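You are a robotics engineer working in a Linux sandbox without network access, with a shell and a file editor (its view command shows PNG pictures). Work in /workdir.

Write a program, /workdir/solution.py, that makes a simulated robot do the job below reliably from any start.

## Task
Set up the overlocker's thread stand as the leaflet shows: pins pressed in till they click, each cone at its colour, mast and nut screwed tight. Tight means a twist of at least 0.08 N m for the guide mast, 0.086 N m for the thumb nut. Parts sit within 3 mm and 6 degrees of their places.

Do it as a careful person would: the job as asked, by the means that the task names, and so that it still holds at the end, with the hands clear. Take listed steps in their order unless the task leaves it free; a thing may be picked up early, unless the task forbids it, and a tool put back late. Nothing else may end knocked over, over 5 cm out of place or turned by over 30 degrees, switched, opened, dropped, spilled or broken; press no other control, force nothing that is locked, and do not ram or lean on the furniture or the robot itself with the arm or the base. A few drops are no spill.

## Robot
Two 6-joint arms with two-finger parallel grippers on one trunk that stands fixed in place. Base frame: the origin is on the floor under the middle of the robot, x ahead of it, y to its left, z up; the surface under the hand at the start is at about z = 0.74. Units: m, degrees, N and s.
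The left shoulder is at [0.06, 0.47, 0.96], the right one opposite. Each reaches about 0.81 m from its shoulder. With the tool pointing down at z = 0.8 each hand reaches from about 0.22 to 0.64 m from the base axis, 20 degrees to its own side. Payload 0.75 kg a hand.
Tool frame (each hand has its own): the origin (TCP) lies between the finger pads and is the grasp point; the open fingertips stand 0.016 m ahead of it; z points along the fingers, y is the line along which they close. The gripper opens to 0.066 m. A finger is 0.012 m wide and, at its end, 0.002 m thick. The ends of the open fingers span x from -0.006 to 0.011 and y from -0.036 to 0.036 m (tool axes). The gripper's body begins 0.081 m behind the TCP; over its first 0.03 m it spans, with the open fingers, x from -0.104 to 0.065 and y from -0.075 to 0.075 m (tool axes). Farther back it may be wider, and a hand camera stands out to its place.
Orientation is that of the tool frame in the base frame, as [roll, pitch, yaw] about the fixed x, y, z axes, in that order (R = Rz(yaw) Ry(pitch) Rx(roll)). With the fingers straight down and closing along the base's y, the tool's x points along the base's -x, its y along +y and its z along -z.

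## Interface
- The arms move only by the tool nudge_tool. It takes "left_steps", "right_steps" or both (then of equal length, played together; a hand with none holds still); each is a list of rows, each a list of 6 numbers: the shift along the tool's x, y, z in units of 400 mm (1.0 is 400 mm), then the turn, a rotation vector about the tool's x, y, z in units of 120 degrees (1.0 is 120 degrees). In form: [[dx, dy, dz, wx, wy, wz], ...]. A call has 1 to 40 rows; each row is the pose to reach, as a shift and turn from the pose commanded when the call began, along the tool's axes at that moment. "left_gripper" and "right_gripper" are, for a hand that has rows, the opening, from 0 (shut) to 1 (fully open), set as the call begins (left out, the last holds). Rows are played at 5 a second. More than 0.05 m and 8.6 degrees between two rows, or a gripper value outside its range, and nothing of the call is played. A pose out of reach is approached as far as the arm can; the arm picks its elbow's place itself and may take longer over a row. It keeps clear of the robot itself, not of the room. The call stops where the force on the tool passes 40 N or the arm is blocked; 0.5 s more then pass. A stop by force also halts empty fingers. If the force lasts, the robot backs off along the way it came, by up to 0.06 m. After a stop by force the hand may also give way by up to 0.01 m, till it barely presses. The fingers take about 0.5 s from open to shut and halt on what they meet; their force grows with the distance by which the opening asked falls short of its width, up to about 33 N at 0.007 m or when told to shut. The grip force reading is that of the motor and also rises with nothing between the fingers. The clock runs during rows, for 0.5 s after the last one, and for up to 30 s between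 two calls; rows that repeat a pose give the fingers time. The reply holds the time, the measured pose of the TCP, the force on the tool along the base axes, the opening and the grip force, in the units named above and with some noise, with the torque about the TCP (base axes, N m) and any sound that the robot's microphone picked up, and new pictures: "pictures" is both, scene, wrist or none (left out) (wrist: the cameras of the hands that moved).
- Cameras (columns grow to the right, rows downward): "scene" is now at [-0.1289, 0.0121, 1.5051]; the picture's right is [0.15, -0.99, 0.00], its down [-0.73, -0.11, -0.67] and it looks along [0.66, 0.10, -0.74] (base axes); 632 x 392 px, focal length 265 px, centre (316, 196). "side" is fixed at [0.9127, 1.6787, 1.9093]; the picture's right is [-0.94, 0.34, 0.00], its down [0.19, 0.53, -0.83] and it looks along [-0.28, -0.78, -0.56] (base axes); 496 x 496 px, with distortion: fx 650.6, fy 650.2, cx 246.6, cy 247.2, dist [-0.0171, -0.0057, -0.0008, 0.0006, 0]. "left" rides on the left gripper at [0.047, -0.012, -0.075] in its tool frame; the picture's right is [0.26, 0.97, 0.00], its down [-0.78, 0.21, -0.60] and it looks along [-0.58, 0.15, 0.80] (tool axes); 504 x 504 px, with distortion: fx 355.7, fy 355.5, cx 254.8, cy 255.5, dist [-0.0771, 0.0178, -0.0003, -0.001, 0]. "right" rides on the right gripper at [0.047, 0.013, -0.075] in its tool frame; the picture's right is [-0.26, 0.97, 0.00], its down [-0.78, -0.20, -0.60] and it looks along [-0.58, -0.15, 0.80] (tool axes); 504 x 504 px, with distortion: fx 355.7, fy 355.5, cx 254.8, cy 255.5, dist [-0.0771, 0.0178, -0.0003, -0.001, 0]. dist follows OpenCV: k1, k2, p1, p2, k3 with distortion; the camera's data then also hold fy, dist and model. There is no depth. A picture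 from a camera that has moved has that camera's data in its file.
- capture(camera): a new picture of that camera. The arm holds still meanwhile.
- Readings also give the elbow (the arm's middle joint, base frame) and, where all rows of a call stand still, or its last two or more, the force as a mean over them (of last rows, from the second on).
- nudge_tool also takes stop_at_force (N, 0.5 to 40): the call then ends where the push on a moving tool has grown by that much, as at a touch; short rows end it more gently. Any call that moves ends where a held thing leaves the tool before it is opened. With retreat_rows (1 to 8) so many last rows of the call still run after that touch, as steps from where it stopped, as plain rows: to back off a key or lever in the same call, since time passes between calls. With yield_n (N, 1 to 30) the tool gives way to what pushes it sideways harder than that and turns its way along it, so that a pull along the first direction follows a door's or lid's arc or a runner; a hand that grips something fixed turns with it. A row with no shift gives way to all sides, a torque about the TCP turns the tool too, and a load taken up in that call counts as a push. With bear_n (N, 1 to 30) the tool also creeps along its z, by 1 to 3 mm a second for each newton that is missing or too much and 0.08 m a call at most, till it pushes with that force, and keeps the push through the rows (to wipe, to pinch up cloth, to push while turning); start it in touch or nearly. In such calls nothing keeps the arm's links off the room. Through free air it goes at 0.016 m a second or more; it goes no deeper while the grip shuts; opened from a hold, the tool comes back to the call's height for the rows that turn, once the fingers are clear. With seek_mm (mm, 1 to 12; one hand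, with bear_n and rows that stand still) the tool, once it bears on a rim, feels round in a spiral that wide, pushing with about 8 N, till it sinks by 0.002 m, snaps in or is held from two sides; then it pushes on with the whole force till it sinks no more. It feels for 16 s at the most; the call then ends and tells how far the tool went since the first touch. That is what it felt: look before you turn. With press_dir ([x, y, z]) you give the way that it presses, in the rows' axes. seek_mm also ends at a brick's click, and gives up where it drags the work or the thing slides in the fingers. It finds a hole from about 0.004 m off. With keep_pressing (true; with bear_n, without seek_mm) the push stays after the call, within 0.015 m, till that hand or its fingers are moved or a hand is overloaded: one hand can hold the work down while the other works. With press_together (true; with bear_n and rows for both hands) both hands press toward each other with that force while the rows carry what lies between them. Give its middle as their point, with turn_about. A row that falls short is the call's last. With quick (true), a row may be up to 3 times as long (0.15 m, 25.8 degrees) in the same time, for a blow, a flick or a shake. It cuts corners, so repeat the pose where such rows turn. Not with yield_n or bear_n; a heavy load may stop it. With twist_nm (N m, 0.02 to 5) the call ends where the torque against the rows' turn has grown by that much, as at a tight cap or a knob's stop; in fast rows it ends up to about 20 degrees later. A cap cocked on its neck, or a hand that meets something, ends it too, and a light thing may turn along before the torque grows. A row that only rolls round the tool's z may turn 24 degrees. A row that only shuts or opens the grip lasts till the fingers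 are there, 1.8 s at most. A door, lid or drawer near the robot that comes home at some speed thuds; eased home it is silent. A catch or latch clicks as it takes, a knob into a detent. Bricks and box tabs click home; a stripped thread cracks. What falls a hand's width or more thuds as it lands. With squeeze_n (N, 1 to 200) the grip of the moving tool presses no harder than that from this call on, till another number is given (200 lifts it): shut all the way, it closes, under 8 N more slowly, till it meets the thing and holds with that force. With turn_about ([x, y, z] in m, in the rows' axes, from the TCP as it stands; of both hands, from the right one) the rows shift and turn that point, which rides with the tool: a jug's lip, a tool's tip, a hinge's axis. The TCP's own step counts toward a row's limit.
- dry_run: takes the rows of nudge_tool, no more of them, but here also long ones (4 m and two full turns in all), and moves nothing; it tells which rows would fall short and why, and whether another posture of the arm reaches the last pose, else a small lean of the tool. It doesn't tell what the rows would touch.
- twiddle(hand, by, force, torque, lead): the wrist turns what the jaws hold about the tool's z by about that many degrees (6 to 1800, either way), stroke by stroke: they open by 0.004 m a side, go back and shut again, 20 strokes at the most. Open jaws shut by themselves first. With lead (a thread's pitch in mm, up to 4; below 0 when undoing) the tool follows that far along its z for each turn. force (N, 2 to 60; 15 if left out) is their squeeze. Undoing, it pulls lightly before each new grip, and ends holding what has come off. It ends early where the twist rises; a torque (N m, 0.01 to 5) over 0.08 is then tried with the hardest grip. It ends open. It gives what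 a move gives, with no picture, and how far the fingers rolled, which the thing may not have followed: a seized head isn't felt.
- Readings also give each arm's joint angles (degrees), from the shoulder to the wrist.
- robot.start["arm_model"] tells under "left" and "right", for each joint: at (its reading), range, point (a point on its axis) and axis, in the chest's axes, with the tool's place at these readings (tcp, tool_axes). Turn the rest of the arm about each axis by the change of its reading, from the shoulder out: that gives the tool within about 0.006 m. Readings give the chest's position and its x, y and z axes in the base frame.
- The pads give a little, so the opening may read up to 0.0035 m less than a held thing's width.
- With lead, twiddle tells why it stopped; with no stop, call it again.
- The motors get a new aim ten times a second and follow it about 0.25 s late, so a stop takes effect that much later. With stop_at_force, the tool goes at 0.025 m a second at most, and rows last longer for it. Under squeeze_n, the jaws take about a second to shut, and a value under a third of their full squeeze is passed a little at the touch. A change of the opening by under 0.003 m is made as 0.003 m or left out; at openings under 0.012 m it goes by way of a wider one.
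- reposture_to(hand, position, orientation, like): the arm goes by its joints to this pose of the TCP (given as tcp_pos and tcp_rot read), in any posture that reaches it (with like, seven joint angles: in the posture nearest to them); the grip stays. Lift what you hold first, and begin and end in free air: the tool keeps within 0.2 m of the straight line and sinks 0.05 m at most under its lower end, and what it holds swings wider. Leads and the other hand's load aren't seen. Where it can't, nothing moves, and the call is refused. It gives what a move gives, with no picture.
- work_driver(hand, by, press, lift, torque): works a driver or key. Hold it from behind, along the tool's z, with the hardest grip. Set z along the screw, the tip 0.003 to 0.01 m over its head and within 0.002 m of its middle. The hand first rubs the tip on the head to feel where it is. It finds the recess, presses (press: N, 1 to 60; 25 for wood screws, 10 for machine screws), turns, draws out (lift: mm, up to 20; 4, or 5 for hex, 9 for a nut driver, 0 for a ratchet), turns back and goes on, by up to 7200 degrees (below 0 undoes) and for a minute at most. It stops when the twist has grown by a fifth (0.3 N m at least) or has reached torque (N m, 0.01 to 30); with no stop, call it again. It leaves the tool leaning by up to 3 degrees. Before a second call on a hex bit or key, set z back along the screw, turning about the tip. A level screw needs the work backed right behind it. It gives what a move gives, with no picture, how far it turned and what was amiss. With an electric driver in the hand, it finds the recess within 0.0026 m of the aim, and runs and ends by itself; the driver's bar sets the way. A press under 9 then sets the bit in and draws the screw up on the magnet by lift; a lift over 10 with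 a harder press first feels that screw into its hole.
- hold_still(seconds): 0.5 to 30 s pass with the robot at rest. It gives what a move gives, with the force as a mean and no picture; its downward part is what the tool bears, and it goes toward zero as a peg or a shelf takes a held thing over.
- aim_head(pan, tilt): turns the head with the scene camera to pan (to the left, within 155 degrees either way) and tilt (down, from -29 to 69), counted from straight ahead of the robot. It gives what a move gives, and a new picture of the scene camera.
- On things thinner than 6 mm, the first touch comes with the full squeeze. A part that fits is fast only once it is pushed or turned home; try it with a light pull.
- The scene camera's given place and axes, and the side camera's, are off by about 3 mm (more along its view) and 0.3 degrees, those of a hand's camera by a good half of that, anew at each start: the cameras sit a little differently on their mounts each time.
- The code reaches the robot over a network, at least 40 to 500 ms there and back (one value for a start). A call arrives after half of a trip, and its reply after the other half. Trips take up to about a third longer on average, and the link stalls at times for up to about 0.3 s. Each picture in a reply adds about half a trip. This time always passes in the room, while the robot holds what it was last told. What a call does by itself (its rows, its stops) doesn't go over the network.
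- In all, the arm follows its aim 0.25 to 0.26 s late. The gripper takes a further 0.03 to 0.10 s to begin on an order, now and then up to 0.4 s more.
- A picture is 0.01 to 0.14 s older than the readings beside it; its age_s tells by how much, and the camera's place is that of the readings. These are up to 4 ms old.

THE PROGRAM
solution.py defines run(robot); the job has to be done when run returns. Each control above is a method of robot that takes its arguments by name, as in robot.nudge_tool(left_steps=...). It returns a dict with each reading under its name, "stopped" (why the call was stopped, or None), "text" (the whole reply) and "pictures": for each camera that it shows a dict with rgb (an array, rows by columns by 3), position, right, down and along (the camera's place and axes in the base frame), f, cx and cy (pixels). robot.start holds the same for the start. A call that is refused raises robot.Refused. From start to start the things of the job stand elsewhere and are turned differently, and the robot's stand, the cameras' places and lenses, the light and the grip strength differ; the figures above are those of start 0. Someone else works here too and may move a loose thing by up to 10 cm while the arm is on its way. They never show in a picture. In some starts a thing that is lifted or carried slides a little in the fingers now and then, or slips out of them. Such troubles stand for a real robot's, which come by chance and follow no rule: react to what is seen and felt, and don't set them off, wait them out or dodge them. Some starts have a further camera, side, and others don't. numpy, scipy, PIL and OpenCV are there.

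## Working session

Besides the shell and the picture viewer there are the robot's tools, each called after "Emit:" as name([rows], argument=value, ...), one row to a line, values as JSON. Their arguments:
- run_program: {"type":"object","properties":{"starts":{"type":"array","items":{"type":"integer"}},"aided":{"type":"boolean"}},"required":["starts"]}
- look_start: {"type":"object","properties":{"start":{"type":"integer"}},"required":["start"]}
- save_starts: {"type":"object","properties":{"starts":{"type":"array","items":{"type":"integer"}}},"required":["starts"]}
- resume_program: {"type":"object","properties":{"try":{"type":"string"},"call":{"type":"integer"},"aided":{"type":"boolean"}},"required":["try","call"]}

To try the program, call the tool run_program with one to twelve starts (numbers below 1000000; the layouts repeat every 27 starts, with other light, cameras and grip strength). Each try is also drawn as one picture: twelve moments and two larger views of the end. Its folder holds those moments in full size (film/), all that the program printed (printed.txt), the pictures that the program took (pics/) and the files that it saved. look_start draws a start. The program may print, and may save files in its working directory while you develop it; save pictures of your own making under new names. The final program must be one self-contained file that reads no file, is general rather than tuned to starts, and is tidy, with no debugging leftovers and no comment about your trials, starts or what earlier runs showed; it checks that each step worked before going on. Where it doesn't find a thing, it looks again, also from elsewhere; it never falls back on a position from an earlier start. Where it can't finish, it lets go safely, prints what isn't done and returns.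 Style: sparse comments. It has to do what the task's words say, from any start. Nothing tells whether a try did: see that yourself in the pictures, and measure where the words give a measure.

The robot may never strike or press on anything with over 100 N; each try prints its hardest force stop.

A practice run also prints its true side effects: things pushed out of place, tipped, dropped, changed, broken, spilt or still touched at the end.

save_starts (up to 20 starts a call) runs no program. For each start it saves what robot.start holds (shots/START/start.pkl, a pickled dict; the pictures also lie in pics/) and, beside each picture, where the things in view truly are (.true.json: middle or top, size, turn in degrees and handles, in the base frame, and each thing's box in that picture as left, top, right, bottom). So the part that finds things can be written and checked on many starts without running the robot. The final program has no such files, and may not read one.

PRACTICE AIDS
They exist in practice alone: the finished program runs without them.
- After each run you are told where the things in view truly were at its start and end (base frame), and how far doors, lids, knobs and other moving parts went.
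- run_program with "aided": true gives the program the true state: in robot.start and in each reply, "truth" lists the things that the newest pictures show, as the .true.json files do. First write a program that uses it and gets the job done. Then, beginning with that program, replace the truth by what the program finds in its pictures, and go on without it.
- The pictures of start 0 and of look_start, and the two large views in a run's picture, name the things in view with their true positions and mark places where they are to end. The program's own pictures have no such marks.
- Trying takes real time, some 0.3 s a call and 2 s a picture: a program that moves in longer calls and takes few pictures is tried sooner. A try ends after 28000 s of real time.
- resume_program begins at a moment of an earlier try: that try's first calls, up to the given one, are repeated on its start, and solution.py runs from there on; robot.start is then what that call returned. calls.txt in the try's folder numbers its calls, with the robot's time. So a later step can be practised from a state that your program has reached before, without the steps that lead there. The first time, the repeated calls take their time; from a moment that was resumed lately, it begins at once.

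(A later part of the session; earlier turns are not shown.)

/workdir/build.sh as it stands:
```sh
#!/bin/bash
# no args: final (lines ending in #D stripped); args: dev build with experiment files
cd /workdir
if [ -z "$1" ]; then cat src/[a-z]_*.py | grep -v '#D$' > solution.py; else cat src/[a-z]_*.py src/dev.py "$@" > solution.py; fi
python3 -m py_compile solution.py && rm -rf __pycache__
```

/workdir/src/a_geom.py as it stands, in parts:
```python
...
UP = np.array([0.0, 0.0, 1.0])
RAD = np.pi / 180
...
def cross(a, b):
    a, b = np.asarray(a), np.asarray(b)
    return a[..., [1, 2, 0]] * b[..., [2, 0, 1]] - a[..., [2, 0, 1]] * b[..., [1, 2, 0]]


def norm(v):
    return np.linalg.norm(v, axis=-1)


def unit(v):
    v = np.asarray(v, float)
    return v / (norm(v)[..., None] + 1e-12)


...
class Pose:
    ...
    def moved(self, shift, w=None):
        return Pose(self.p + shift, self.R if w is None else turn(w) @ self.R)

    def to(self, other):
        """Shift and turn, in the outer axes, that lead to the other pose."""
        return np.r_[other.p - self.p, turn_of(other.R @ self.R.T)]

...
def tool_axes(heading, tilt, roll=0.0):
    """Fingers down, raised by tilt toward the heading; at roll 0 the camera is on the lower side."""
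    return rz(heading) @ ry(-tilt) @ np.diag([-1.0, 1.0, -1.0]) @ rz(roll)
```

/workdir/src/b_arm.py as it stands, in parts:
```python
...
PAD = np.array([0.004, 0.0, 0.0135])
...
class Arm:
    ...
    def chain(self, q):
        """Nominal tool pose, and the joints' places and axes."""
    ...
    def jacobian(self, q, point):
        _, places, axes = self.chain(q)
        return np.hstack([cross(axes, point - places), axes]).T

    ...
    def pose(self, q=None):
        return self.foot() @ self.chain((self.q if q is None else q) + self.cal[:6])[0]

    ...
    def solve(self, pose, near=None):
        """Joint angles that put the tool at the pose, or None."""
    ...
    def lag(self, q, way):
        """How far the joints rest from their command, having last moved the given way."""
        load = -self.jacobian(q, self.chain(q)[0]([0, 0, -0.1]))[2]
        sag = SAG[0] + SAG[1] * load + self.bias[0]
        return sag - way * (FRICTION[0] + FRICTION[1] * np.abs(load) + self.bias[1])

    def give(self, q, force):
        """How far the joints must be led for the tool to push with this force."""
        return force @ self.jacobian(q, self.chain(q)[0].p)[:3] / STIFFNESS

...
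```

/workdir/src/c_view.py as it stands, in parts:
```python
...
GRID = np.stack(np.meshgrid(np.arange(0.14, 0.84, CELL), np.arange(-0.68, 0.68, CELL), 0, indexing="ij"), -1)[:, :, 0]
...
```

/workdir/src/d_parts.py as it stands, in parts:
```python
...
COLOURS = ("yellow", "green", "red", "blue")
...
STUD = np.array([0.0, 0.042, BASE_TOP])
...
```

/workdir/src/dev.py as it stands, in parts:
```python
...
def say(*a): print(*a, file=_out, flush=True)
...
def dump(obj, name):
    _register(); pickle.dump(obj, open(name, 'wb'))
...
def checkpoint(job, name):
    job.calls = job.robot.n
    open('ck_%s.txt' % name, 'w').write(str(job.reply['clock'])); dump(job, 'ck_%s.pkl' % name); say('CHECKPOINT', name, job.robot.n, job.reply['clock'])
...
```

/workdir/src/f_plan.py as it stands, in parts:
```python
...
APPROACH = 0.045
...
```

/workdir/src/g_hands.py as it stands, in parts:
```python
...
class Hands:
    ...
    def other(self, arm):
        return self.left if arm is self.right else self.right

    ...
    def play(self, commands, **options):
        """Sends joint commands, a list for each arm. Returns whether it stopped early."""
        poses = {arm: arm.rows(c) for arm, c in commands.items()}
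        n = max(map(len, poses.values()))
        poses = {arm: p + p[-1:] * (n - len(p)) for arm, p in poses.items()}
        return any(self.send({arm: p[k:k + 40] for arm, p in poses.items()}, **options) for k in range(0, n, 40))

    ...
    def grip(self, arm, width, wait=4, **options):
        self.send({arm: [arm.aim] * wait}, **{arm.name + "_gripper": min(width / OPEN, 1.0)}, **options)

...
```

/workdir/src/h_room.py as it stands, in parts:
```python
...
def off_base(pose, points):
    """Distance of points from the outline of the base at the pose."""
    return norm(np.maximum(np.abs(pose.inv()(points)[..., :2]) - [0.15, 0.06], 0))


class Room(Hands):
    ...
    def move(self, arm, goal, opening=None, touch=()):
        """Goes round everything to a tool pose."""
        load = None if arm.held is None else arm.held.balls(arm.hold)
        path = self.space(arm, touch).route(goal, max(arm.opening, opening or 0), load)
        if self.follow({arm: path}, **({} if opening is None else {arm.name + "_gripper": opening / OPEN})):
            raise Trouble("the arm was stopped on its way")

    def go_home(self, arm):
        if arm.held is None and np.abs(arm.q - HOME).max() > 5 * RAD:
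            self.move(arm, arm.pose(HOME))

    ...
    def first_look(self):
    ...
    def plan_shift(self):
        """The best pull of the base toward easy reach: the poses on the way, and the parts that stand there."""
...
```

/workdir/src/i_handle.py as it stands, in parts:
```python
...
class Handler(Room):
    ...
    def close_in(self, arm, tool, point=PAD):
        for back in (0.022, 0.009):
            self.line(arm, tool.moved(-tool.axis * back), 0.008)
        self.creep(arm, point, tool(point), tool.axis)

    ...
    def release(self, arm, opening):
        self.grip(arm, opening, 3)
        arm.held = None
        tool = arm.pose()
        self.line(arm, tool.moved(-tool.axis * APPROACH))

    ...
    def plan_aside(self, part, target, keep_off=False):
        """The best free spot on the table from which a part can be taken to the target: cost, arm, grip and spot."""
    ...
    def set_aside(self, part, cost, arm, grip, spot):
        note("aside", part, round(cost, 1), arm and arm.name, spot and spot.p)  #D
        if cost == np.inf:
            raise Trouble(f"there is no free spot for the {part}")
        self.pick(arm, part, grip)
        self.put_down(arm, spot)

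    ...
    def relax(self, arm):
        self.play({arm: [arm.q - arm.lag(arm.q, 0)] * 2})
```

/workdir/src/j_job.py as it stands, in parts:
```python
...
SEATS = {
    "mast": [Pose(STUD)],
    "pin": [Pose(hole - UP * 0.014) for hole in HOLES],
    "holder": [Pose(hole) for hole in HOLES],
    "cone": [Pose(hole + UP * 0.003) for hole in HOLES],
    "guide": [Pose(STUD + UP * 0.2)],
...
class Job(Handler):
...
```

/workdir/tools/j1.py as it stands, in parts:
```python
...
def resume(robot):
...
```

View /workdir/runs/032_start13/film.png

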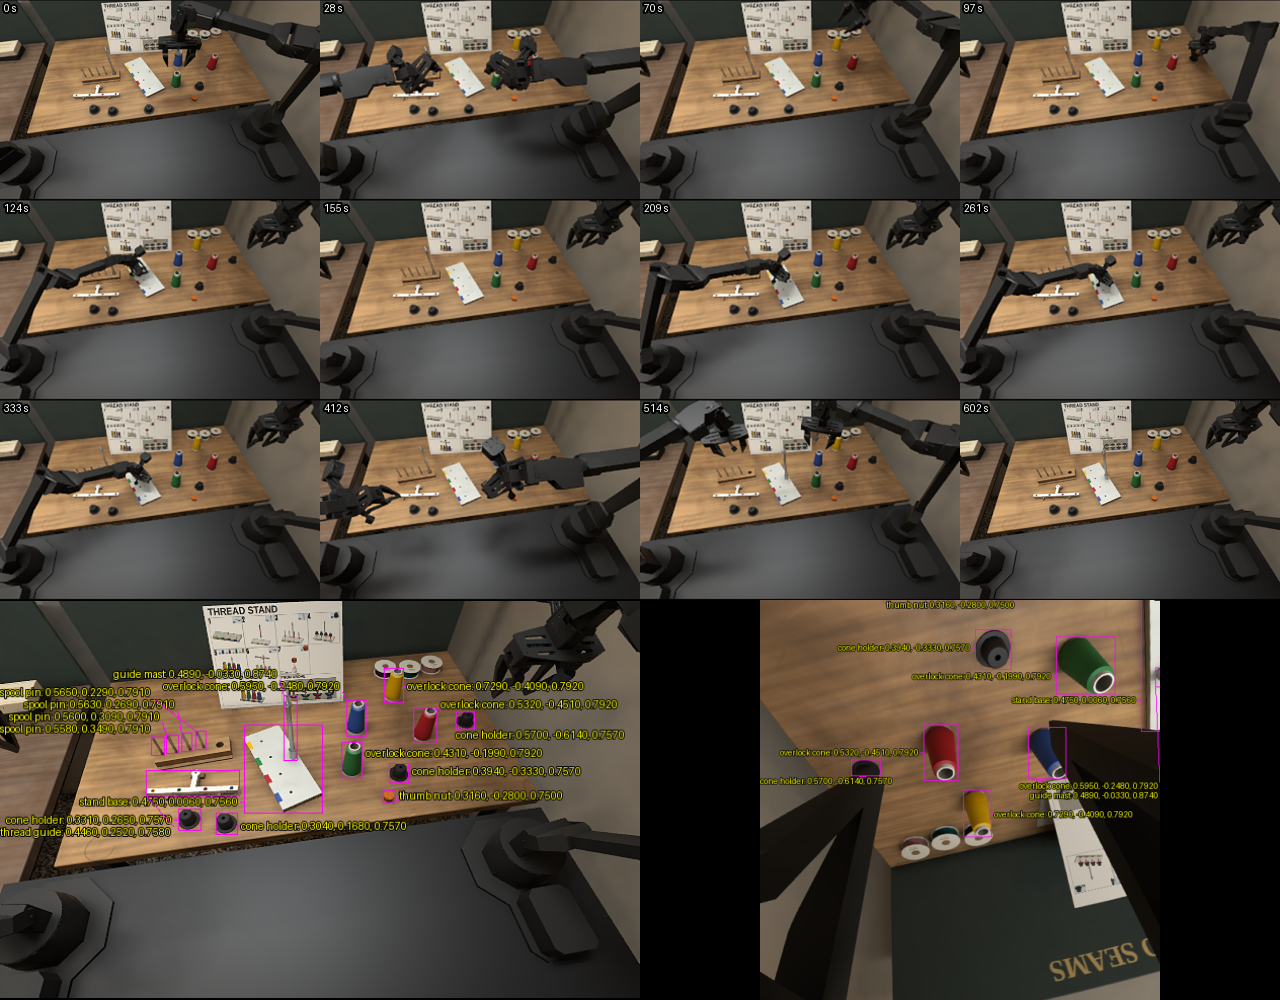

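```bash
cd /workdir && sed -n 60,76p runs/032_start13/calls.txt | cut -c1-330; grep -n "drag\|haul" runs/032_start0/out.txt | head -30 | cut -c1-150
```

```text
60 125.6 s nudge_tool
61 126.8 s nudge_tool
62 127.8 s nudge_tool
63 128.9 s nudge_tool
64 130.0 s nudge_tool
65 131.1 s nudge_tool
66 133.3 s nudge_tool
67 134.3 s nudge_tool
68 135.4 s nudge_tool
69 136.6 s nudge_tool
70 137.7 s nudge_tool
71 138.7 s nudge_tool
72 139.9 s nudge_tool
73 140.9 s nudge_tool
74 142.1 s nudge_tool
75 143.2 s nudge_tool
76 144.7 s nudge_tool
8:drag 0.3 left [-0.04  0.05 -0.  ] 5
14:    haul [-3.85  4.96 -0.19] [ 23.  -26.2  -1.5] 0.0054
26:drag 0.2 left [-0.03  0.04 -0.  ] 1
47:    haul [-3.58  4.78  0.16] [ 21.7 -22.5  -3. ] 0.0054
49:    haul [-0.82  3.19  0.18] [ 21.5 -23.2  -3.6] 0.0054
51:    haul [1.75 0.67 0.72] [ 15.9 -17.9   0.1] 0.0054
53:    haul [1.52 1.23 1.44] [ 20.9 -23.9  -0.4] 0.0054
55:    haul [1.69 0.57 1.67] [ 19.5 -24.3  -1.5] 0.0054
57:    haul [ 2.48 -0.71  2.19] [ 18.6 -22.3  -0.1] 0.0054
```

```bash
cd /workdir && cp -r src bak/src_032 && cat > tools/e40.py <<'EOF'
def main(robot):
    J = Job(robot); J.first_look()
    poses, in_way = J.plan_shift()
    lane = np.min([off_base(pose, GRID) for pose in poses], 0) < 0.012
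    for part in in_way:
        seat = SEATS[part.kind][COLOURS.index(part.colour) if part.colour else 0]
        J.set_aside(part, *J.plan_aside(part, poses[-1] @ seat, lane))
    checkpoint(J, 'parked')
    goal = poses[-1](STUD); self = J
    start, best = self.base.pose(STUD + UP * 0.008), (np.inf, None, None, None)
    shift = (goal - start) * [1, 1, 0]
    for arm in self.arms:
        space = self.space(arm, touch=[self.base], alone=True)
        for side, skew, tilt, share in product((90, -90), range(-24, 25, 8), range(-30, 51, 5), (1, 0.6, 0.3)):
            cost = (skew / 14) ** 2 + (tilt / 35) ** 2 + 12 * (1 - share)
            if cost < best[0]:
                tool = Pose(start, tool_axes(np.arctan2(shift[1], shift[0]) + (side + skew) * RAD, tilt * RAD)) @ Pose(-PAD)
                poses = [tool.moved(-tool.axis * APPROACH)] + [tool.moved(shift * share * k) for k in np.linspace(0, 1, 5)]
                best = min(best, (cost + space.cost(poses, 0.03), arm, tool, shift * share), key=first)
    cost, arm, tool, shift = best
    self.go_home(self.other(arm))
    self.move(arm, tool.moved(-tool.axis * APPROACH), 0.03)
    self.close_in(arm, tool)
    self.grip(arm, 0, 6, squeeze_n=200)
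    J.dragging = arm, shift
    checkpoint(J, 'stud')
    way = unit(shift); rad = unit((arm.pose().p - arm.shoulder) * [1, 1, 0]); tan = cross(UP, rad)
    A = np.array([rad, tan, UP]); say('way', A @ way, 'q', arm.q / RAD, 'axis', A @ tool.axis, 'y', A @ tool.R[:, 1])
    L = []
    for lift in (0, 0.012, -0.008):
        tool = arm.pose(); say('lift', lift)
        for k in range(1, 10):
            q = arm.solve(tool.moved(way * 0.008 * k + UP * lift * min(k, 2) / 2), arm.q); c = q - arm.lag(q, 0)
            st = J.play({arm: [c] * 3}); m = np.array(J.reply[arm.name + '_moment'])
            tau = arm.jacobian(arm.q, arm.chain(arm.q)[0].p).T @ np.r_[arm.force, m]
            d = tool.to(arm.pose()); L.append((c, arm.q.copy(), arm.force, m))
            say(k, (A @ d[:3] * 1e3).round(1), (A @ d[3:] / RAD).round(1), 'F', (A @ arm.force).round(1), 'dq', ((c - arm.q) / RAD).round(1), 'tau', tau.round(1), arm.opening)
            if st or d[:3] @ way > 0.02: break
        J.relax(arm); J.relax(arm)
    dump(L, 'L.pkl')
    J.release(arm, 0.03)
EOF
./build.sh tools/e40.py
```

```text
(no output)
```

Emit:
run_program(starts=[9,13], aided=true)

```text
start 9: the program ran to its end; ended at 241 s after 140 calls; force stops 0; side effects: none; picture: runs/033_start9/film.png
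truly, at the start (base frame, m): stand base middle [0.542, 0.031, 0.756], turned -83.0 degrees; cone holder middle [0.347, 0.198, 0.757], turned -145.0 degrees; overlock cone middle [0.697, -0.258, 0.792], turned 100.0 degrees; cone holder middle [0.344, 0.0, 0.757], turned -110.0 degrees; overlock cone middle [0.47, -0.213, 0.792], turned -68.0 degrees; cone holder middle [0.386, -0.101, 0.757], turned 59.0 degrees; overlock cone middle [0.399, -0.37, 0.792], turned -133.0 degrees; cone holder middle [0.363, -0.232, 0.757], turned 156.0 degrees; overlock cone middle [0.588, -0.269, 0.792], turned -177.0 degrees; thread guide middle [0.323, 0.386, 0.746], turned 98.0 degrees; spool pin middle [0.654, 0.437, 0.791], turned -102.0 degrees; spool pin middle [0.646, 0.398, 0.791], turned -102.0 degrees; spool pin middle [0.637, 0.358, 0.791], turned -102.0 degrees; spool pin middle [0.629, 0.319, 0.791], turned -102.0 degrees; guide mast middle [0.619, 0.272, 0.858], turned -102.0 degrees; thumb nut middle [0.306, -0.111, 0.75], turned -54.0 degrees
truly, at the end (base frame, m): stand base middle [0.471, 0.023, 0.756], turned -88.0 degrees; cone holder middle [0.561, 0.566, 0.757], turned -97.0 degrees; overlock cone middle [0.697, -0.258, 0.792], turned 100.0 degrees; cone holder middle [0.539, 0.47, 0.757], turned -37.0 degrees; overlock cone middle [0.47, -0.213, 0.792], turned -68.0 degrees; cone holder middle [0.295, -0.056, 0.757], turned 71.0 degrees; overlock cone middle [0.399, -0.37, 0.792], turned -133.0 degrees; cone holder middle [0.363, -0.232, 0.757], turned 156.0 degrees; overlock cone middle [0.588, -0.269, 0.792], turned -177.0 degrees; thread guide middle [0.323, 0.386, 0.746], turned 98.0 degrees; spool pin middle [0.654, 0.437, 0.791], turned -102.0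 degrees; spool pin middle [0.646, 0.398, 0.791], turned -102.0 degrees; spool pin middle [0.637, 0.358, 0.791], turned -102.0 degrees; spool pin middle [0.629, 0.319, 0.791], turned -102.0 degrees; guide mast middle [0.619, 0.272, 0.858], turned -102.0 degrees; thumb nut middle [0.306, -0.111, 0.75], turned -54.0 degrees

start 13: the program ran to its end; ended at 174 s after 93 calls; force stops 0; side effects: none; picture: runs/033_start13/film.png
truly, at the start (base frame, m): stand base middle [0.524, -0.017, 0.756], turned -158.0 degrees; cone holder middle [0.331, 0.265, 0.757], turned -47.0 degrees; overlock cone middle [0.729, -0.409, 0.792], turned 77.0 degrees; cone holder middle [0.304, 0.168, 0.757], turned 82.0 degrees; overlock cone middle [0.431, -0.199, 0.792], turned -82.0 degrees; cone holder middle [0.288, -0.022, 0.757], turned 10.0 degrees; overlock cone middle [0.532, -0.451, 0.792], turned 95.0 degrees; cone holder middle [0.394, -0.333, 0.757], turned -152.0 degrees; overlock cone middle [0.595, -0.248, 0.792], turned 12.0 degrees; thread guide middle [0.446, 0.252, 0.758], turned -96.0 degrees; spool pin middle [0.556, 0.323, 0.791], turned -90.0 degrees; spool pin middle [0.555, 0.283, 0.791], turned -90.0 degrees; spool pin middle [0.555, 0.243, 0.791], turned -90.0 degrees; spool pin middle [0.555, 0.203, 0.791], turned -90.0 degrees; guide mast middle [0.554, 0.155, 0.858], turned -90.0 degrees; thumb nut middle [0.316, -0.28, 0.75], turned 122.0 degrees
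truly, at the end (base frame, m): stand base middle [0.457, 0.004, 0.756], turned -167.0 degrees; cone holder middle [0.331, 0.265, 0.757], turned -47.0 degrees; overlock cone middle [0.729, -0.409, 0.792], turned 77.0 degrees; cone holder middle [0.304, 0.168, 0.757], turned 82.0 degrees; overlock cone middle [0.431, -0.199, 0.792], turned -82.0 degrees; cone holder middle [0.569, -0.614, 0.757], turned -74.0 degrees; overlock cone middle [0.532, -0.451, 0.792], turned 95.0 degrees; cone holder middle [0.394, -0.333, 0.757], turned -152.0 degrees; overlock cone middle [0.595, -0.248, 0.792], turned 12.0 degrees; thread guide middle [0.446, 0.252, 0.758], turned -96.0 degrees; spool pin middle [0.556, 0.323, 0.791], turned -90.0 degrees; spool pin middle [0.555, 0.283, 0.791], turned -90.0 degrees; spool pin middle [0.555, 0.243, 0.791], turned -90.0 degrees; spool pin middle [0.555, 0.203, 0.791], turned -90.0 degrees; guide mast middle [0.554, 0.155, 0.858], turned -90.0 degrees; thumb nut middle [0.316, -0.28, 0.75], turned 122.0 degrees
```

```bash
cd /workdir; for s in 9 13; do grep -A40 "^CHECKPOINT stud" runs/033_start$s/out.txt | grep -v "HEARD [0-9]* *$" | cut -c1-190; done
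```

```text
CHECKPOINT stud 109 202.2
way [-0.44  0.9   0.  ] q [ 41.23  67.52  41.92  19.43  28.3  -27.57] axis [ 0.7   0.12 -0.71] y [-0.18  0.98  0.  ]
lift 0
1 [-0.3  0.2 -0. ] [-0.2 -0.7 -0.6] F [30.  -4.3 -5.9] dq [ 0.5 -2.6  0.6  0.3  0.2 -0.2] tau [-3.  -1.1 -4.7 -0.1 -3.5 -0. ] 0.0054
2 [-3.5  0.8 -0.2] [-0.4 -1.  -1.1] F [32.5 -6.6 -8.6] dq [ 1.1 -2.5  0.3  0.1  0.7  0.2] tau [-4.6  0.3 -4.5 -0.3 -3.7  0. ] 0.0054
3 [-7.   1.4 -0.1] [-0.4 -1.  -1.6] F [32.5 -8.7 -7.9] dq [ 1.6 -2.4  0.2  0.1  0.7  0.2] tau [-6.1 -0.2 -5.  -0.3 -3.9  0.1] 0.0054
4 [-11.1   3.1  -0.1] [-0.5 -1.  -2. ] F [23.4 -8.8 -6.5] dq [ 2.  -2.1 -0.3  0.1  0.9  0.3] tau [-6.3  0.1 -3.7 -0.4 -3.1  0. ] 0.0054
5 [-13.8   4.9  -0. ] [-0.4 -0.8 -2.4] F [ 30.4 -11.7  -6.9] dq [ 2.5 -2.3  0.2  0.3  0.4  0. ] tau [-8.3 -0.6 -5.2 -0.5 -3.8  0.1] 0.0054
6 [-16.1   6.7   0. ] [-0.5 -0.9 -2.8] F [ 28.2 -12.6  -7.3] dq [ 2.9 -2.5  0.5  0.5  0.3  0. ] tau [-9.   0.1 -4.5 -0.6 -3.5  0.1] 0.0054
7 [-19.8  10.6  -0. ] [-0.5 -0.8 -3.1] F [ 27.9 -14.5  -6. ] dq [ 3.2 -2.3  0.3  0.4  0.4  0.1] tau [-10.5  -0.8  -5.1  -0.6  -3.7   0.1] 0.0054
8 [-22.2  14.3  -0. ] [-0.5 -0.8 -3.3] F [ 25.4 -15.4  -5.3] dq [ 3.5 -2.5  0.6  0.7  0.2 -0.2] tau [-11.2  -0.8  -4.8  -0.7  -3.4   0.1] 0.0054
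lift 0.012
1 [-1.8  0.3 -0. ] [-0.1  0.  -0.6] F [28.7 -3.6 -9.4] dq [ 0.6 -2.9  0.6  0.3 -0.2 -0.3] tau [-2.9  1.4 -4.1 -0.  -2.8  0.1] 0.0054
2 [-7.   1.   0.2] [ 0.   0.2 -1.2] F [ 31.1  -4.2 -11.3] dq [ 1.2 -3.2  0.  -0.3  0.4  0.1] tau [-3.3  2.3 -4.2 -0.2 -2.8 -0. ] 0.0054
3 [-10.2   1.5   0. ] [-0.1  0.2 -1.6] F [ 27.8  -7.3 -11.3] dq [ 1.7 -3.2  0.  -0.4  0.4  0.4] tau [-5.5  2.7 -3.5 -0.2 -2.6  0.1] 0.0054
4 [-14.    3.4   0.3] [-0.2  0.3 -2. ] F [ 19.7  -9.4 -10.4] dq [ 2.1 -3.  -0.2 -0.2  0.5  0.3] tau [-6.8  3.3 -1.8 -0.3 -1.8  0.1] 0.0054
5 [-16.4   5.4   0.3] [-0.2  0.2 -2.4] F [ 25.2 -10.8 -10.3] dq [ 2.6 -3.2  0.  -0.1  0.4  0.3] tau [-7.9  2.6 -3.2 -0.4 -2.3  0.1] 0.0054
6 [-19.4   9.5   0.4] [-0.2  0.3 -2.7] F [ 22.6 -10.8  -7. ] dq [ 2.9 -3.2  0.2  0.2  0.2 -0.1] tau [-7.9  0.8 -3.8 -0.5 -2.3  0.1] 0.0054
7 [-21.8  13.    0.3] [-0.3  0.3 -2.9] F [ 22.2 -12.7  -8.6] dq [ 3.2 -3.3  0.4 -0.   0.2  0.3] tau [-9.3  2.  -3.  -0.5 -1.9  0.1] 0.0054
lift -0.008
1 [-0.1  0.  -0.1] [ 0.1 -0.6 -0.6] F [13.8 -2.9 -0.4] dq [ 0.7 -1.8  0.2 -0.2 -0.3  0.1] tau [-2.4 -2.  -3.7 -0.  -1.6  0.1] 0.0054
2 [-0.3  0.1 -0.2] [ 0.1 -1.6 -1.2] F [24.6 -5.3 -3.5] dq [ 1.3 -1.7  0.4 -0.2  0.5  0.1] tau [-4.3 -1.9 -5.8 -0.2 -2.6  0.1] 0.0054
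3 [-2.8  0.7 -0.1] [ 0.2 -1.7 -1.7] F [27.5 -5.4 -5.2] dq [ 1.9 -1.7  0.4 -0.5  0.6  0.4] tau [-4.4 -1.5 -6.3 -0.1 -2.9  0.1] 0.0054
4 [-5.2  1.7 -0.1] [ 0.1 -1.7 -2.2] F [26.5 -6.6 -4.4] dq [ 2.5 -1.8  0.7 -0.2  0.5  0.2] tau [-5.3 -1.8 -6.3 -0.2 -2.6  0.1] 0.0054
5 [-8.5  4.  -0.1] [ 0.  -1.6 -2.6] F [23.4 -7.1 -4.5] dq [ 2.9 -1.7  0.6  0.1  0.4 -0. ] tau [-5.6 -1.2 -5.4 -0.3 -2.   0.1] 0.0054
6 [-11.6   6.6  -0.3] [ 0.  -1.5 -3. ] F [23.3 -9.1 -5. ] dq [ 3.3 -1.7  0.6  0.5  0.3 -0.4] tau [-7.  -0.7 -5.1 -0.3 -1.5  0.1] 0.0054
7 [-14.7  10.3  -0. ] [-0.  -1.4 -3.3] F [18.6 -9.3 -5.1] dq [ 3.6 -1.6  0.6  0.7  0.2 -0.6] tau [-7.   0.  -3.7 -0.3 -0.8  0.1] 0.0054
8 [-17.5  14.1  -0.1] [-0.1 -1.3 -3.5] F [ 17.  -11.9  -4.5] dq [ 3.9 -1.7  0.6  0.5  0.  -0.3] tau [-8.7 -0.1 -3.5 -0.4 -0.3  0.1] 0.0054
CHECKPOINT stud 63 134.8
way [-0.48 -0.88  0.  ] q [ 42.1   64.7   47.61  38.5   30.81 -50.91] axis [ 0.66 -0.25 -0.71] y [0.36 0.93 0.  ]
lift 0
1 [-1.2 -0.3 -0. ] [-0.  -0.9  0.7] F [30.4  3.7 -7.6] dq [ 0.5 -2.2 -0.1 -0.7  0.7  0.7] tau [-2.5  0.1 -4.6  0.2 -3.5 -0.1] 0.0053
2 [-4.5 -1.2  0.2] [ 0.  -1.   1.2] F [30.1  5.6 -7. ] dq [ 1.  -2.2  0.  -0.7  0.7  0.7] tau [-3.9 -0.4 -5.   0.1 -3.8 -0.1] 0.0053
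3 [-7.4 -2.3  0.3] [ 0.1 -1.   1.7] F [29.8  7.8 -7.5] dq [ 1.5 -2.3  0.3 -0.5  0.7  0.5] tau [-5.4  0.  -4.9  0.  -3.9  0. ] 0.0053
4 [-10.8  -3.7   0.1] [ 0.2 -1.   2.2] F [28.  10.9 -7.9] dq [ 1.9 -2.4  0.5 -0.1  0.6  0.2] tau [-7.5  0.5 -4.5 -0.2 -4.   0. ] 0.0053
5 [-14.4  -6.    0.3] [ 0.3 -1.   2.6] F [26.6 11.2 -7.3] dq [ 2.3 -2.3  0.4 -0.1  0.8  0.3] tau [-7.7  0.4 -4.4 -0.3 -3.9 -0. ] 0.0053
6 [-18.1  -8.9   0.2] [ 0.4 -1.   2.9] F [26.6 12.3 -6.8] dq [ 2.7 -2.3  0.3 -0.2  0.8  0.5] tau [-8.5  0.  -4.8 -0.2 -4.1  0. ] 0.0053
7 [-21.8 -12.5   0.3] [ 0.5 -1.   3.2] F [24.2 14.1 -7.1] dq [ 2.9 -2.2  0.2  0.1  0.8  0.2] tau [-9.8  0.7 -4.1 -0.3 -4.   0. ] 0.0053
lift 0.012
1 [-2.6 -0.7  0.3] [-0.1 -0.3  0.8] F [24.9  2.5 -9.7] dq [ 0.5 -2.6  0.  -0.9  0.5  0.7] tau [-1.9  2.4 -3.2  0.2 -2.2  0. ] 0.0053
2 [-9.4 -2.   0.5] [-0.   0.4  1.3] F [ 25.4   6.5 -13.1] dq [ 1.  -2.8 -0.5 -1.2  0.6  1.1] tau [-4.6  4.3 -2.4 -0.  -2.6  0.1] 0.0053
3 [-12.1  -3.2   0.4] [-0.   0.5  2. ] F [ 19.5   6.6 -11.2] dq [ 1.4 -2.9 -0.2 -0.   0.6 -0.4] tau [-4.8  4.  -1.6 -0.1 -2.4  0.1] 0.0053
4 [-14.5  -4.7   0.4] [0.1 0.5 2.3] F [ 21.8   9.7 -10.8] dq [ 1.9 -3.2  0.4  0.6  0.3 -0.7] tau [-6.7  3.4 -2.4 -0.2 -2.8  0. ] 0.0053
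5 [-18.6  -7.8   0.5] [0.2 0.5 2.6] F [ 23.1  10.5 -11.5] dq [ 2.3 -3.   0.1  0.3  0.4 -0.4] tau [-7.3  3.7 -2.5 -0.2 -2.9 -0. ] 0.0053
6 [-21.  -10.2   0.4] [0.2 0.4 3.1] F [ 21.9  12.4 -11.8] dq [ 2.6 -3.2  0.3  0.5  0.5 -0.6] tau [-8.5  4.2 -2.  -0.3 -3.  -0. ] 0.0053
7 [-24.2 -15.    0.9] [0.3 0.3 3.3] F [ 17.7  12.1 -11. ] dq [ 2.8 -3.2  0.4  0.5  0.5 -0.6] tau [-8.4  4.3 -1.1 -0.3 -2.7  0.1] 0.0053
lift -0.008
1 [-0.  -0.1 -0.2] [-0.1 -0.8  0.8] F [14.1  3.4 -3.9] dq [ 0.6 -1.7  0.2 -0.5  0.1  0.3] tau [-2.4  0.3 -2.7  0.1 -1.3  0. ] 0.0053
2 [-0.6 -0.4 -0.2] [-0.1 -1.2  1.7] F [21.4  5.9 -9.3] dq [ 1.1 -1.6  0.7  0.5  0.3 -1. ] tau [-4.3  2.3 -3.2  0.2 -2.1  0.1] 0.0053
3 [-3.9 -1.6 -0.3] [-0.  -1.3  2.3] F [22.1  7.5 -8.9] dq [ 1.6 -1.6  0.7  0.5  0.4 -1. ] tau [-5.3  2.  -3.5  0.1 -2.3  0.1] 0.0053
4 [-7.2 -3.2 -0.3] [ 0.1 -1.3  2.8] F [20.8  9.3 -8.4] dq [ 2.1 -1.6  0.7  0.6  0.5 -1. ] tau [-6.5  1.9 -3.3  0.1 -2.5  0.1] 0.0053
5 [-10.6  -5.4  -0.3] [ 0.2 -1.3  3.2] F [20.8 11.9 -8.6] dq [ 2.5 -1.6  0.6  0.5  0.7 -0.9] tau [-8.2  2.  -3.3  0.  -2.9  0. ] 0.0053
6 [-13.2  -7.7  -0.3] [ 0.3 -1.4  3.6] F [16.8 13.4 -7.1] dq [ 2.9 -1.6  0.8  0.4  0.7 -0.6] tau [-9.   1.8 -2.6 -0.  -3.   0. ] 0.0053
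7 [-16.2 -11.3  -0.2] [ 0.4 -1.4  4. ] F [16.7 15.5 -1.7] dq [ 3.2 -1.6  0.8  1.2  0.8 -1.4] tau [-10.4  -1.7  -4.5   0.1  -3.5   0. ] 0.0053
8 [-19.2 -15.4  -0.5] [ 0.5 -1.5  4.3] F [13.3 16.3  0.4] dq [ 3.4 -1.7  0.9  0.4  1.  -0.7] tau [-10.9  -2.5  -4.3   0.   -3.7   0. ] 0.0053
```

```bash
cd /workdir && cat > tools/e41.py <<'EOF'
def main(robot):
    J = resume(robot); self = J
    arm, shift = J.dragging
    way = unit(shift); rad = unit((arm.pose().p - arm.shoulder) * [1, 1, 0]); tan = cross(UP, rad)
    A = np.array([rad, tan, UP])
    tool, lead = arm.pose(), 0.0
    for k in range(40):
        done = (arm.pose().p - tool.p) @ way
        if done > norm(shift) - 0.004: break
        q = arm.solve(tool.moved(way * min(done + 0.012, norm(shift)) - UP * 0.004), arm.q)
        c = q - arm.lag(q, 0); c[0] = arm.q[0] + np.clip(c[0] + lead - arm.q[0], -4.8 * RAD, 4.8 * RAD)
        st = J.play({arm: [c] * 3}); m = np.array(J.reply[arm.name + '_moment'])
        lead = np.clip(lead + 0.7 * (q[0] - arm.q[0]), -4 * RAD, 4 * RAD)
        d = tool.to(arm.pose())
        say(k, round(d[:3] @ way * 1e3), round(d[:3] @ cross(UP, way) * 1e3), (A @ d[3:] / RAD).round(1), 'F', (A @ arm.force).round(1), 'dq', ((c - arm.q) / RAD).round(1), round(lead / RAD, 1), arm.opening)
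        if st: break
    J.relax(arm); J.relax(arm)
    J.release(arm, 0.03)
    say(J.reply['clock'])
EOF
./build.sh tools/j1.py tools/e41.py
```

```text
(no output)
```

Emit:
resume_program(try="033_start9", call=109, aided=true)

```text
start 9: the program ran to its end; ended at 257 s after 44 calls; force stops 0; side effects: none; picture: runs/034_start9/film.png
truly, at the start (base frame, m): stand base middle [0.542, 0.031, 0.756], turned -83.0 degrees; cone holder middle [0.347, 0.198, 0.757], turned -145.0 degrees; overlock cone middle [0.697, -0.258, 0.792], turned 100.0 degrees; cone holder middle [0.344, 0.0, 0.757], turned -110.0 degrees; overlock cone middle [0.47, -0.213, 0.792], turned -68.0 degrees; cone holder middle [0.386, -0.101, 0.757], turned 59.0 degrees; overlock cone middle [0.399, -0.37, 0.792], turned -133.0 degrees; cone holder middle [0.363, -0.232, 0.757], turned 156.0 degrees; overlock cone middle [0.588, -0.269, 0.792], turned -177.0 degrees; thread guide middle [0.323, 0.386, 0.746], turned 98.0 degrees; spool pin middle [0.654, 0.437, 0.791], turned -102.0 degrees; spool pin middle [0.646, 0.398, 0.791], turned -102.0 degrees; spool pin middle [0.637, 0.358, 0.791], turned -102.0 degrees; spool pin middle [0.629, 0.319, 0.791], turned -102.0 degrees; guide mast middle [0.619, 0.272, 0.858], turned -102.0 degrees; thumb nut middle [0.306, -0.111, 0.75], turned -54.0 degrees
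truly, at the end (base frame, m): stand base middle [0.529, 0.034, 0.756], turned -82.0 degrees; cone holder middle [0.561, 0.566, 0.757], turned -97.0 degrees; overlock cone middle [0.697, -0.258, 0.792], turned 100.0 degrees; cone holder middle [0.539, 0.47, 0.757], turned -37.0 degrees; overlock cone middle [0.47, -0.213, 0.792], turned -68.0 degrees; cone holder middle [0.295, -0.056, 0.757], turned 71.0 degrees; overlock cone middle [0.399, -0.37, 0.792], turned -133.0 degrees; cone holder middle [0.363, -0.232, 0.757], turned 156.0 degrees; overlock cone middle [0.588, -0.269, 0.792], turned -177.0 degrees; thread guide middle [0.323, 0.386, 0.746], turned 98.0 degrees; spool pin middle [0.654, 0.437, 0.791], turned -102.0 degrees; spool pin middle [0.646, 0.398, 0.791], turned -102.0 degrees; spool pin middle [0.637, 0.358, 0.791], turned -102.0 degrees; spool pin middle [0.629, 0.319, 0.791], turned -102.0 degrees; guide mast middle [0.619, 0.272, 0.858], turned -102.0 degrees; thumb nut middle [0.306, -0.111, 0.75], turned -54.0 degrees
```

```bash
cd /workdir && grep -v "HEARD [0-9]* *$" runs/034_start9/out.txt | cut -c1-150 | head -24
```

```text
RESUMED /workdir/runs/033_start9/ck_stud.pkl
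0 1 0 [-0.2 -1.  -0.9] F [27.1 -4.9 -4.9] dq [ 0.8 -2.5  1.2  0.5 -0.2 -0.5] 0.5 0.0054
1 1 0 [-0.3 -1.4 -1. ] F [31.2 -6.8 -6.1] dq [ 1.4 -2.3  0.5  0.1  0.7  0. ] 1.1 0.0054
2 1 0 [-0.4 -1.3 -1.1] F [24.7 -8.7 -5.5] dq [ 1.8 -2.2  0.5  0.7  0.7 -0.6] 1.6 0.0054
3 2 1 [-0.4 -1.4 -1. ] F [ 31.6 -11.4  -5.7] dq [ 2.3 -1.9 -0.2  0.4  1.  -0.2] 2.0 0.0054
4 2 1 [-0.5 -1.4 -1. ] F [ 28.1 -13.5  -5.4] dq [ 2.8 -1.9 -0.2  0.4  1.1 -0.1] 2.6 0.0054
5 2 2 [-0.5 -1.4 -1. ] F [ 24.8 -13.9  -5.4] dq [ 3.4 -1.9 -0.2  0.4  1.  -0. ] 3.1 0.0054
6 3 1 [-0.6 -1.3 -0.9] F [ 18.5 -15.6  -3.9] dq [ 3.9 -1.9 -0.3  0.5  1.  -0.1] 3.6 0.0054
7 5 1 [-0.6 -0.9 -0.6] F [  0.9 -15.1  -3.4] dq [ 4.3 -1.9  0.1  0.7  0.2 -0.2] 4.0 0.0054
8 5 2 [-0.6 -1.1 -0.8] F [ 28.  -17.9  -4.4] dq [ 4.8 -2.   0.1  0.6  0.5 -0.1] 4.0 0.0054
9 5 2 [-0.5 -1.  -0.8] F [ 13.3 -17.5  -5.3] dq [ 4.8 -2.   0.1  0.5  0.5 -0.1] 4.0 0.0054
10 6 1 [-0.5 -1.  -0.7] F [ 13.8 -17.9  -3.2] dq [ 4.8 -2.1  0.2  0.5  0.4 -0. ] 4.0 0.0054
11 6 1 [-0.6 -1.  -0.7] F [ 17.6 -17.9  -4.1] dq [ 4.8 -2.1  0.3  0.6  0.3 -0. ] 4.0 0.0054
12 6 1 [-0.5 -1.  -0.7] F [ 16.2 -17.8  -4.1] dq [ 4.8 -2.1  0.3  0.5  0.2 -0. ] 4.0 0.0054
13 7 1 [-0.5 -1.  -0.7] F [ 17.7 -18.2  -3.3] dq [ 4.8 -2.1  0.4  0.5  0.2 -0.1] 4.0 0.0054
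14 7 1 [-0.5 -1.  -0.7] F [ 16.4 -17.   -4.6] dq [ 4.8 -2.1  0.5  0.5  0.1 -0. ] 4.0 0.0054
15 7 1 [-0.5 -0.9 -0.7] F [ 18.9 -18.5  -4.6] dq [ 4.8 -2.1  0.5  0.6  0.1 -0.1] 4.0 0.0054
16 8 1 [-0.5 -0.9 -0.7] F [ 16.2 -18.1  -3. ] dq [ 4.8 -2.1  0.5  0.6  0.  -0.1] 4.0 0.0054
17 8 1 [-0.5 -1.  -0.7] F [ 15.9 -17.5  -4.1] dq [ 4.8 -2.2  0.5  0.6  0.1 -0.1] 4.0 0.0054
18 8 1 [-0.5 -0.9 -0.7] F [ 14.6 -17.8  -3.1] dq [ 4.8 -2.2  0.5  0.6  0.1 -0.1] 4.0 0.0054
19 8 1 [-0.5 -0.9 -0.7] F [ 19.7 -18.2  -4.2] dq [ 4.8 -2.2  0.6  0.7  0.  -0.2] 4.0 0.0054
20 9 1 [-0.5 -0.9 -0.7] F [ 17.4 -17.   -4.1] dq [ 4.8 -2.2  0.5  0.7  0.  -0.2] 4.0 0.0054
21 9 1 [-0.5 -1.  -0.8] F [ 24.6 -18.3  -4.1] dq [ 4.8 -2.1  0.4  0.7  0.3 -0.2] 4.0 0.0054
22 9 1 [-0.5 -1.  -0.8] F [ 22.6 -17.   -4.4] dq [ 4.8 -2.1  0.3  0.7  0.3 -0.2] 4.0 0.0054
```

```bash
cd /workdir && cat > tools/e41.py <<'EOF'
def main(robot):
    J = resume(robot); self = J
    arm, shift = J.dragging
    way = unit(shift); rad = unit((arm.pose().p - arm.shoulder) * [1, 1, 0]); tan = cross(UP, rad)
    A = np.array([rad, tan, UP])
    tool, lead, lift = arm.pose(), 0.0, 0.012
    for k in range(30):
        done = (arm.pose().p - tool.p) @ way
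        if done > norm(shift) - 0.004: break
        q = arm.solve(tool.moved(way * min(done + 0.012, norm(shift))), arm.q)
        c = q - arm.lag(q, 0) + arm.give(q, UP * lift * 400); c[0] = arm.q[0] + np.clip(c[0] + lead - arm.q[0], -4.8 * RAD, 4.8 * RAD)
        st = J.play({arm: [c] * 3}); m = np.array(J.reply[arm.name + '_moment'])
        lead = np.clip(lead + 0.7 * (q[0] - arm.q[0]), -4 * RAD, 4 * RAD)
        d = tool.to(arm.pose())
        say(k, round(lift * 400, 1), round(d[:3] @ way * 1e3), round(d[:3] @ cross(UP, way) * 1e3), round(d[2] * 1e3, 1), (A @ d[3:] / RAD).round(1), 'F', (A @ arm.force).round(1), 'dq', ((c - arm.q) / RAD).round(1), round(lead / RAD, 1), arm.opening)
        lift = np.clip(lift + np.clip(0.002 - d[2], -0.003, 0.002) * 1.5, 0, 0.045)
        if st: break
    J.relax(arm); J.relax(arm)
    J.release(arm, 0.03)
    say(J.reply['clock'])
EOF
./build.sh tools/j1.py tools/e41.py
```

```text
(no output)
```

Emit:
resume_program(try="033_start9", call=109, aided=true)

```text
start 9: the program ran to its end; ended at 210 s after 6 calls; force stops 1, the hardest at 40 N; side effects: none; picture: runs/035_start9/film.png
truly, at the start (base frame, m): stand base middle [0.542, 0.031, 0.756], turned -83.0 degrees; cone holder middle [0.347, 0.198, 0.757], turned -145.0 degrees; overlock cone middle [0.697, -0.258, 0.792], turned 100.0 degrees; cone holder middle [0.344, 0.0, 0.757], turned -110.0 degrees; overlock cone middle [0.47, -0.213, 0.792], turned -68.0 degrees; cone holder middle [0.386, -0.101, 0.757], turned 59.0 degrees; overlock cone middle [0.399, -0.37, 0.792], turned -133.0 degrees; cone holder middle [0.363, -0.232, 0.757], turned 156.0 degrees; overlock cone middle [0.588, -0.269, 0.792], turned -177.0 degrees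; thread guide middle [0.323, 0.386, 0.746], turned 98.0 degrees; spool pin middle [0.654, 0.437, 0.791], turned -102.0 degrees; spool pin middle [0.646, 0.398, 0.791], turned -102.0 degrees; spool pin middle [0.637, 0.358, 0.791], turned -102.0 degrees; spool pin middle [0.629, 0.319, 0.791], turned -102.0 degrees; guide mast middle [0.619, 0.272, 0.858], turned -102.0 degrees; thumb nut middle [0.306, -0.111, 0.75], turned -54.0 degrees
truly, at the end (base frame, m): stand base middle [0.541, 0.03, 0.756], turned -84.0 degrees; cone holder middle [0.561, 0.566, 0.757], turned -97.0 degrees; overlock cone middle [0.697, -0.258, 0.792], turned 100.0 degrees; cone holder middle [0.539, 0.47, 0.757], turned -37.0 degrees; overlock cone middle [0.47, -0.213, 0.792], turned -68.0 degrees; cone holder middle [0.295, -0.056, 0.757], turned 71.0 degrees; overlock cone middle [0.399, -0.37, 0.792], turned -133.0 degrees; cone holder middle [0.363, -0.232, 0.757], turned 156.0 degrees; overlock cone middle [0.588, -0.269, 0.792], turned -177.0 degrees; thread guide middle [0.323, 0.386, 0.746], turned 98.0 degrees; spool pin middle [0.654, 0.437, 0.791], turned -102.0 degrees; spool pin middle [0.646, 0.398, 0.791], turned -102.0 degrees; spool pin middle [0.637, 0.358, 0.791], turned -102.0 degrees; spool pin middle [0.629, 0.319, 0.791], turned -102.0 degrees; guide mast middle [0.619, 0.272, 0.858], turned -102.0 degrees; thumb nut middle [0.306, -0.111, 0.75], turned -54.0 degrees
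```

```bash
cd /workdir && grep -v "HEARD [0-9]* *$" runs/035_start9/out.txt | cut -c1-170 | head -34
```

```text
RESUMED /workdir/runs/033_start9/ck_stud.pkl
0 4.8 1 1 -0.2 [-0.1 -0.9 -0.8] F [ 24.5  -4.6 -14.6] dq [ 0.8 -4.4  0.6  0.  -0.1  0.1] 0.6 0.0054
    HEARD 111 stopped in row 3 (right hand): the force on the tool passed its limit at 40 N (the readings are from after the stop); the commanded pose is now the measured
1 6.0 1 1 -0.1 [-0.2 -1.1 -1.1] F [-8.   2.5 -2.2] dq [ 1.4 -4.7  0.1  0.4  0.3 -0.3] 1.1 0.0054
210.1
```

```bash
cd /workdir && cat > tools/e41.py <<'EOF'
def main(robot):
    J = resume(robot); self = J
    arm, shift = J.dragging
    way = unit(shift); rad = unit((arm.pose().p - arm.shoulder) * [1, 1, 0]); tan = cross(UP, rad)
    A = np.array([rad, tan, UP])
    tool, out = arm.pose(), 0.0
    q0 = arm.q.copy(); r = 0; 
    for k, lead in enumerate([2, 3, 3, 3, 4, 4, 4, 5, 5, 5, 3, 3, 4, 4]):
        before = arm.pose(); rad = unit((arm.pose().p - arm.shoulder) * [1, 1, 0]); tan = cross(UP, rad); A = np.array([rad, tan, UP])
        R0 = norm((tool.p - arm.shoulder)[:2]); C = []
        for j in range(8):
            r += 0.0008
            p = arm.shoulder * [1, 1, 0] + rad * (R0 - r) + UP * (tool.p[2] - 0.004)
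            q = arm.solve(Pose(p, tool.R), arm.q)
            c = q - arm.lag(q, 0); c[0] += lead * RAD; C.append(c)
        st = J.play({arm: C})
        d = before.to(arm.pose())
        say(k, lead, (A @ d[:3] * 1e3).round(1), (A @ d[3:] / RAD).round(1), 'F', (A @ arm.force).round(1), 'M', (A @ J.reply[arm.name + '_moment']).round(2), 'dq', ((c - arm.q) / RAD).round(1), arm.opening)
        if st: break
    J.relax(arm); J.relax(arm)
    J.release(arm, 0.03)
    say(J.reply['clock'], arm.pose().p - tool.p)
EOF
./build.sh tools/j1.py tools/e41.py
```

```text
(no output)
```

Emit:
resume_program(try="033_start9", call=109, aided=true)

```text
start 9: the program ran to its end; ended at 239 s after 18 calls; force stops 0; side effects: none; picture: runs/036_start9/film.png
truly, at the start (base frame, m): stand base middle [0.542, 0.031, 0.756], turned -83.0 degrees; cone holder middle [0.347, 0.198, 0.757], turned -145.0 degrees; overlock cone middle [0.697, -0.258, 0.792], turned 100.0 degrees; cone holder middle [0.344, 0.0, 0.757], turned -110.0 degrees; overlock cone middle [0.47, -0.213, 0.792], turned -68.0 degrees; cone holder middle [0.386, -0.101, 0.757], turned 59.0 degrees; overlock cone middle [0.399, -0.37, 0.792], turned -133.0 degrees; cone holder middle [0.363, -0.232, 0.757], turned 156.0 degrees; overlock cone middle [0.588, -0.269, 0.792], turned -177.0 degrees; thread guide middle [0.323, 0.386, 0.746], turned 98.0 degrees; spool pin middle [0.654, 0.437, 0.791], turned -102.0 degrees; spool pin middle [0.646, 0.398, 0.791], turned -102.0 degrees; spool pin middle [0.637, 0.358, 0.791], turned -102.0 degrees; spool pin middle [0.629, 0.319, 0.791], turned -102.0 degrees; guide mast middle [0.619, 0.272, 0.858], turned -102.0 degrees; thumb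 nut middle [0.306, -0.111, 0.75], turned -54.0 degrees
truly, at the end (base frame, m): stand base middle [0.404, 0.039, 0.756], turned -75.0 degrees; cone holder middle [0.561, 0.566, 0.757], turned -97.0 degrees; overlock cone middle [0.697, -0.258, 0.792], turned 100.0 degrees; cone holder middle [0.539, 0.47, 0.757], turned -37.0 degrees; overlock cone middle [0.47, -0.213, 0.792], turned -68.0 degrees; cone holder middle [0.295, -0.056, 0.757], turned 71.0 degrees; overlock cone middle [0.399, -0.37, 0.792], turned -133.0 degrees; cone holder middle [0.363, -0.232, 0.757], turned 156.0 degrees; overlock cone middle [0.588, -0.269, 0.792], turned -177.0 degrees; thread guide middle [0.323, 0.386, 0.746], turned 98.0 degrees; spool pin middle [0.654, 0.437, 0.791], turned -102.0 degrees; spool pin middle [0.646, 0.398, 0.791], turned -102.0 degrees; spool pin middle [0.637, 0.358, 0.791], turned -102.0 degrees; spool pin middle [0.629, 0.319, 0.791], turned -102.0 degrees; guide mast middle [0.619, 0.272, 0.858], turned -102.0 degrees; thumb nut middle [0.306, -0.111, 0.75], turned -54.0 degrees
```

```bash
cd /workdir && grep -v "HEARD [0-9]* *$" runs/036_start9/out.txt | cut -c1-170 | head -34
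```

```text
RESUMED /workdir/runs/033_start9/ck_stud.pkl
0 2 [-1.1  0.5 -0.1] [-0.2 -1.3 -0. ] F [34.  -8.6 -7.1] M [-0.    0.18  0.04] dq [ 1.9 -2.4  0.9  0.2  0.3 -0.1] 0.0054
1 3 [-6.8  4.7  0. ] [-0.1 -0.2  0.3] F [ 31.7 -11.   -6.2] M [-0.06  0.2   0.05] dq [ 2.6 -2.2  0.4 -0.   0.7  0.2] 0.0054
2 3 [-5.6  4.2 -0.2] [-0.  -0.2  0. ] F [ 29.5 -10.7  -5.9] M [-0.05  0.08  0.01] dq [ 2.6 -2.3  0.6 -0.3  0.8  0.5] 0.0054
3 3 [-8.1  5.6 -0.1] [0.1 0.2 0.1] F [ 27.  -11.1  -7.1] M [-0.06  0.11 -0.03] dq [ 2.5 -1.9 -0.1 -0.6  0.9  0.8] 0.0054
4 4 [-5.5  8.7  0.1] [-0.4  0.1  0. ] F [ 25.6 -14.3  -4.7] M [0.01 0.25 0.05] dq [ 3.1 -2.1  0.3  1.3  0.9 -1.1] 0.0054
5 4 [-5.9  9.3  0. ] [ 0.  -0.   0.1] F [ 26.6 -13.8  -5.4] M [-0.02  0.23  0.05] dq [ 3.  -2.2  0.6  1.4  0.7 -1.2] 0.0054
6 4 [-7.3 10.1  0.1] [ 0.2 -0.   0.1] F [ 26.4 -12.9  -5.8] M [-0.04  0.24  0.02] dq [ 3.  -2.   0.2  0.4  0.8 -0.3] 0.0054
7 5 [-5.   9.6 -0. ] [-0.  -0.   0.1] F [ 22.3 -16.5  -4.6] M [-0.03  0.24  0.04] dq [ 4.1 -2.2  0.8  0.6  0.5 -0.5] 0.0054
8 5 [-7.  13.7 -0.2] [-0.  -0.   0.4] F [ 22.1 -15.6  -4.2] M [-0.06  0.24  0.02] dq [ 3.7 -2.1  0.6  0.2  0.6 -0. ] 0.0054
9 5 [-7.3 14.   0.1] [0.  0.  0.1] F [ 18.1 -16.6  -3.3] M [-0.15  0.17 -0.05] dq [ 3.7 -1.9  0.3 -0.1  0.7  0.3] 0.0054
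10 3 [-4.7  4.3  0.3] [ 0.2 -0.1 -0.6] F [ 25.5 -12.3  -6.6] M [-0.09  0.17  0.05] dq [ 2.6 -2.2  0.8 -1.1  0.3  1.4] 0.0054
11 3 [-6.7  5.6 -0.5] [-0.  -0.   0.1] F [ 22.8 -13.2  -6.4] M [-0.06  0.17  0.02] dq [ 2.5 -2.1  0.7 -1.5  0.5  1.8] 0.0054
12 4 [-6.7 10.9  0.1] [-0.   0.1  0.3] F [ 22.8 -13.2  -6.2] M [-0.11  0.14  0.  ] dq [ 3.  -2.1  0.7  1.2  0.4 -1.1] 0.0054
13 4 [-6.8 11.1  0. ] [ 0.1 -0.1  0. ] F [ 22.1 -12.5  -5.8] M [-0.08  0.18  0.01] dq [ 3.  -2.   0.5  0.5  0.5 -0.5] 0.0054
239.1 [-0.16 -0.01  0.03]
```

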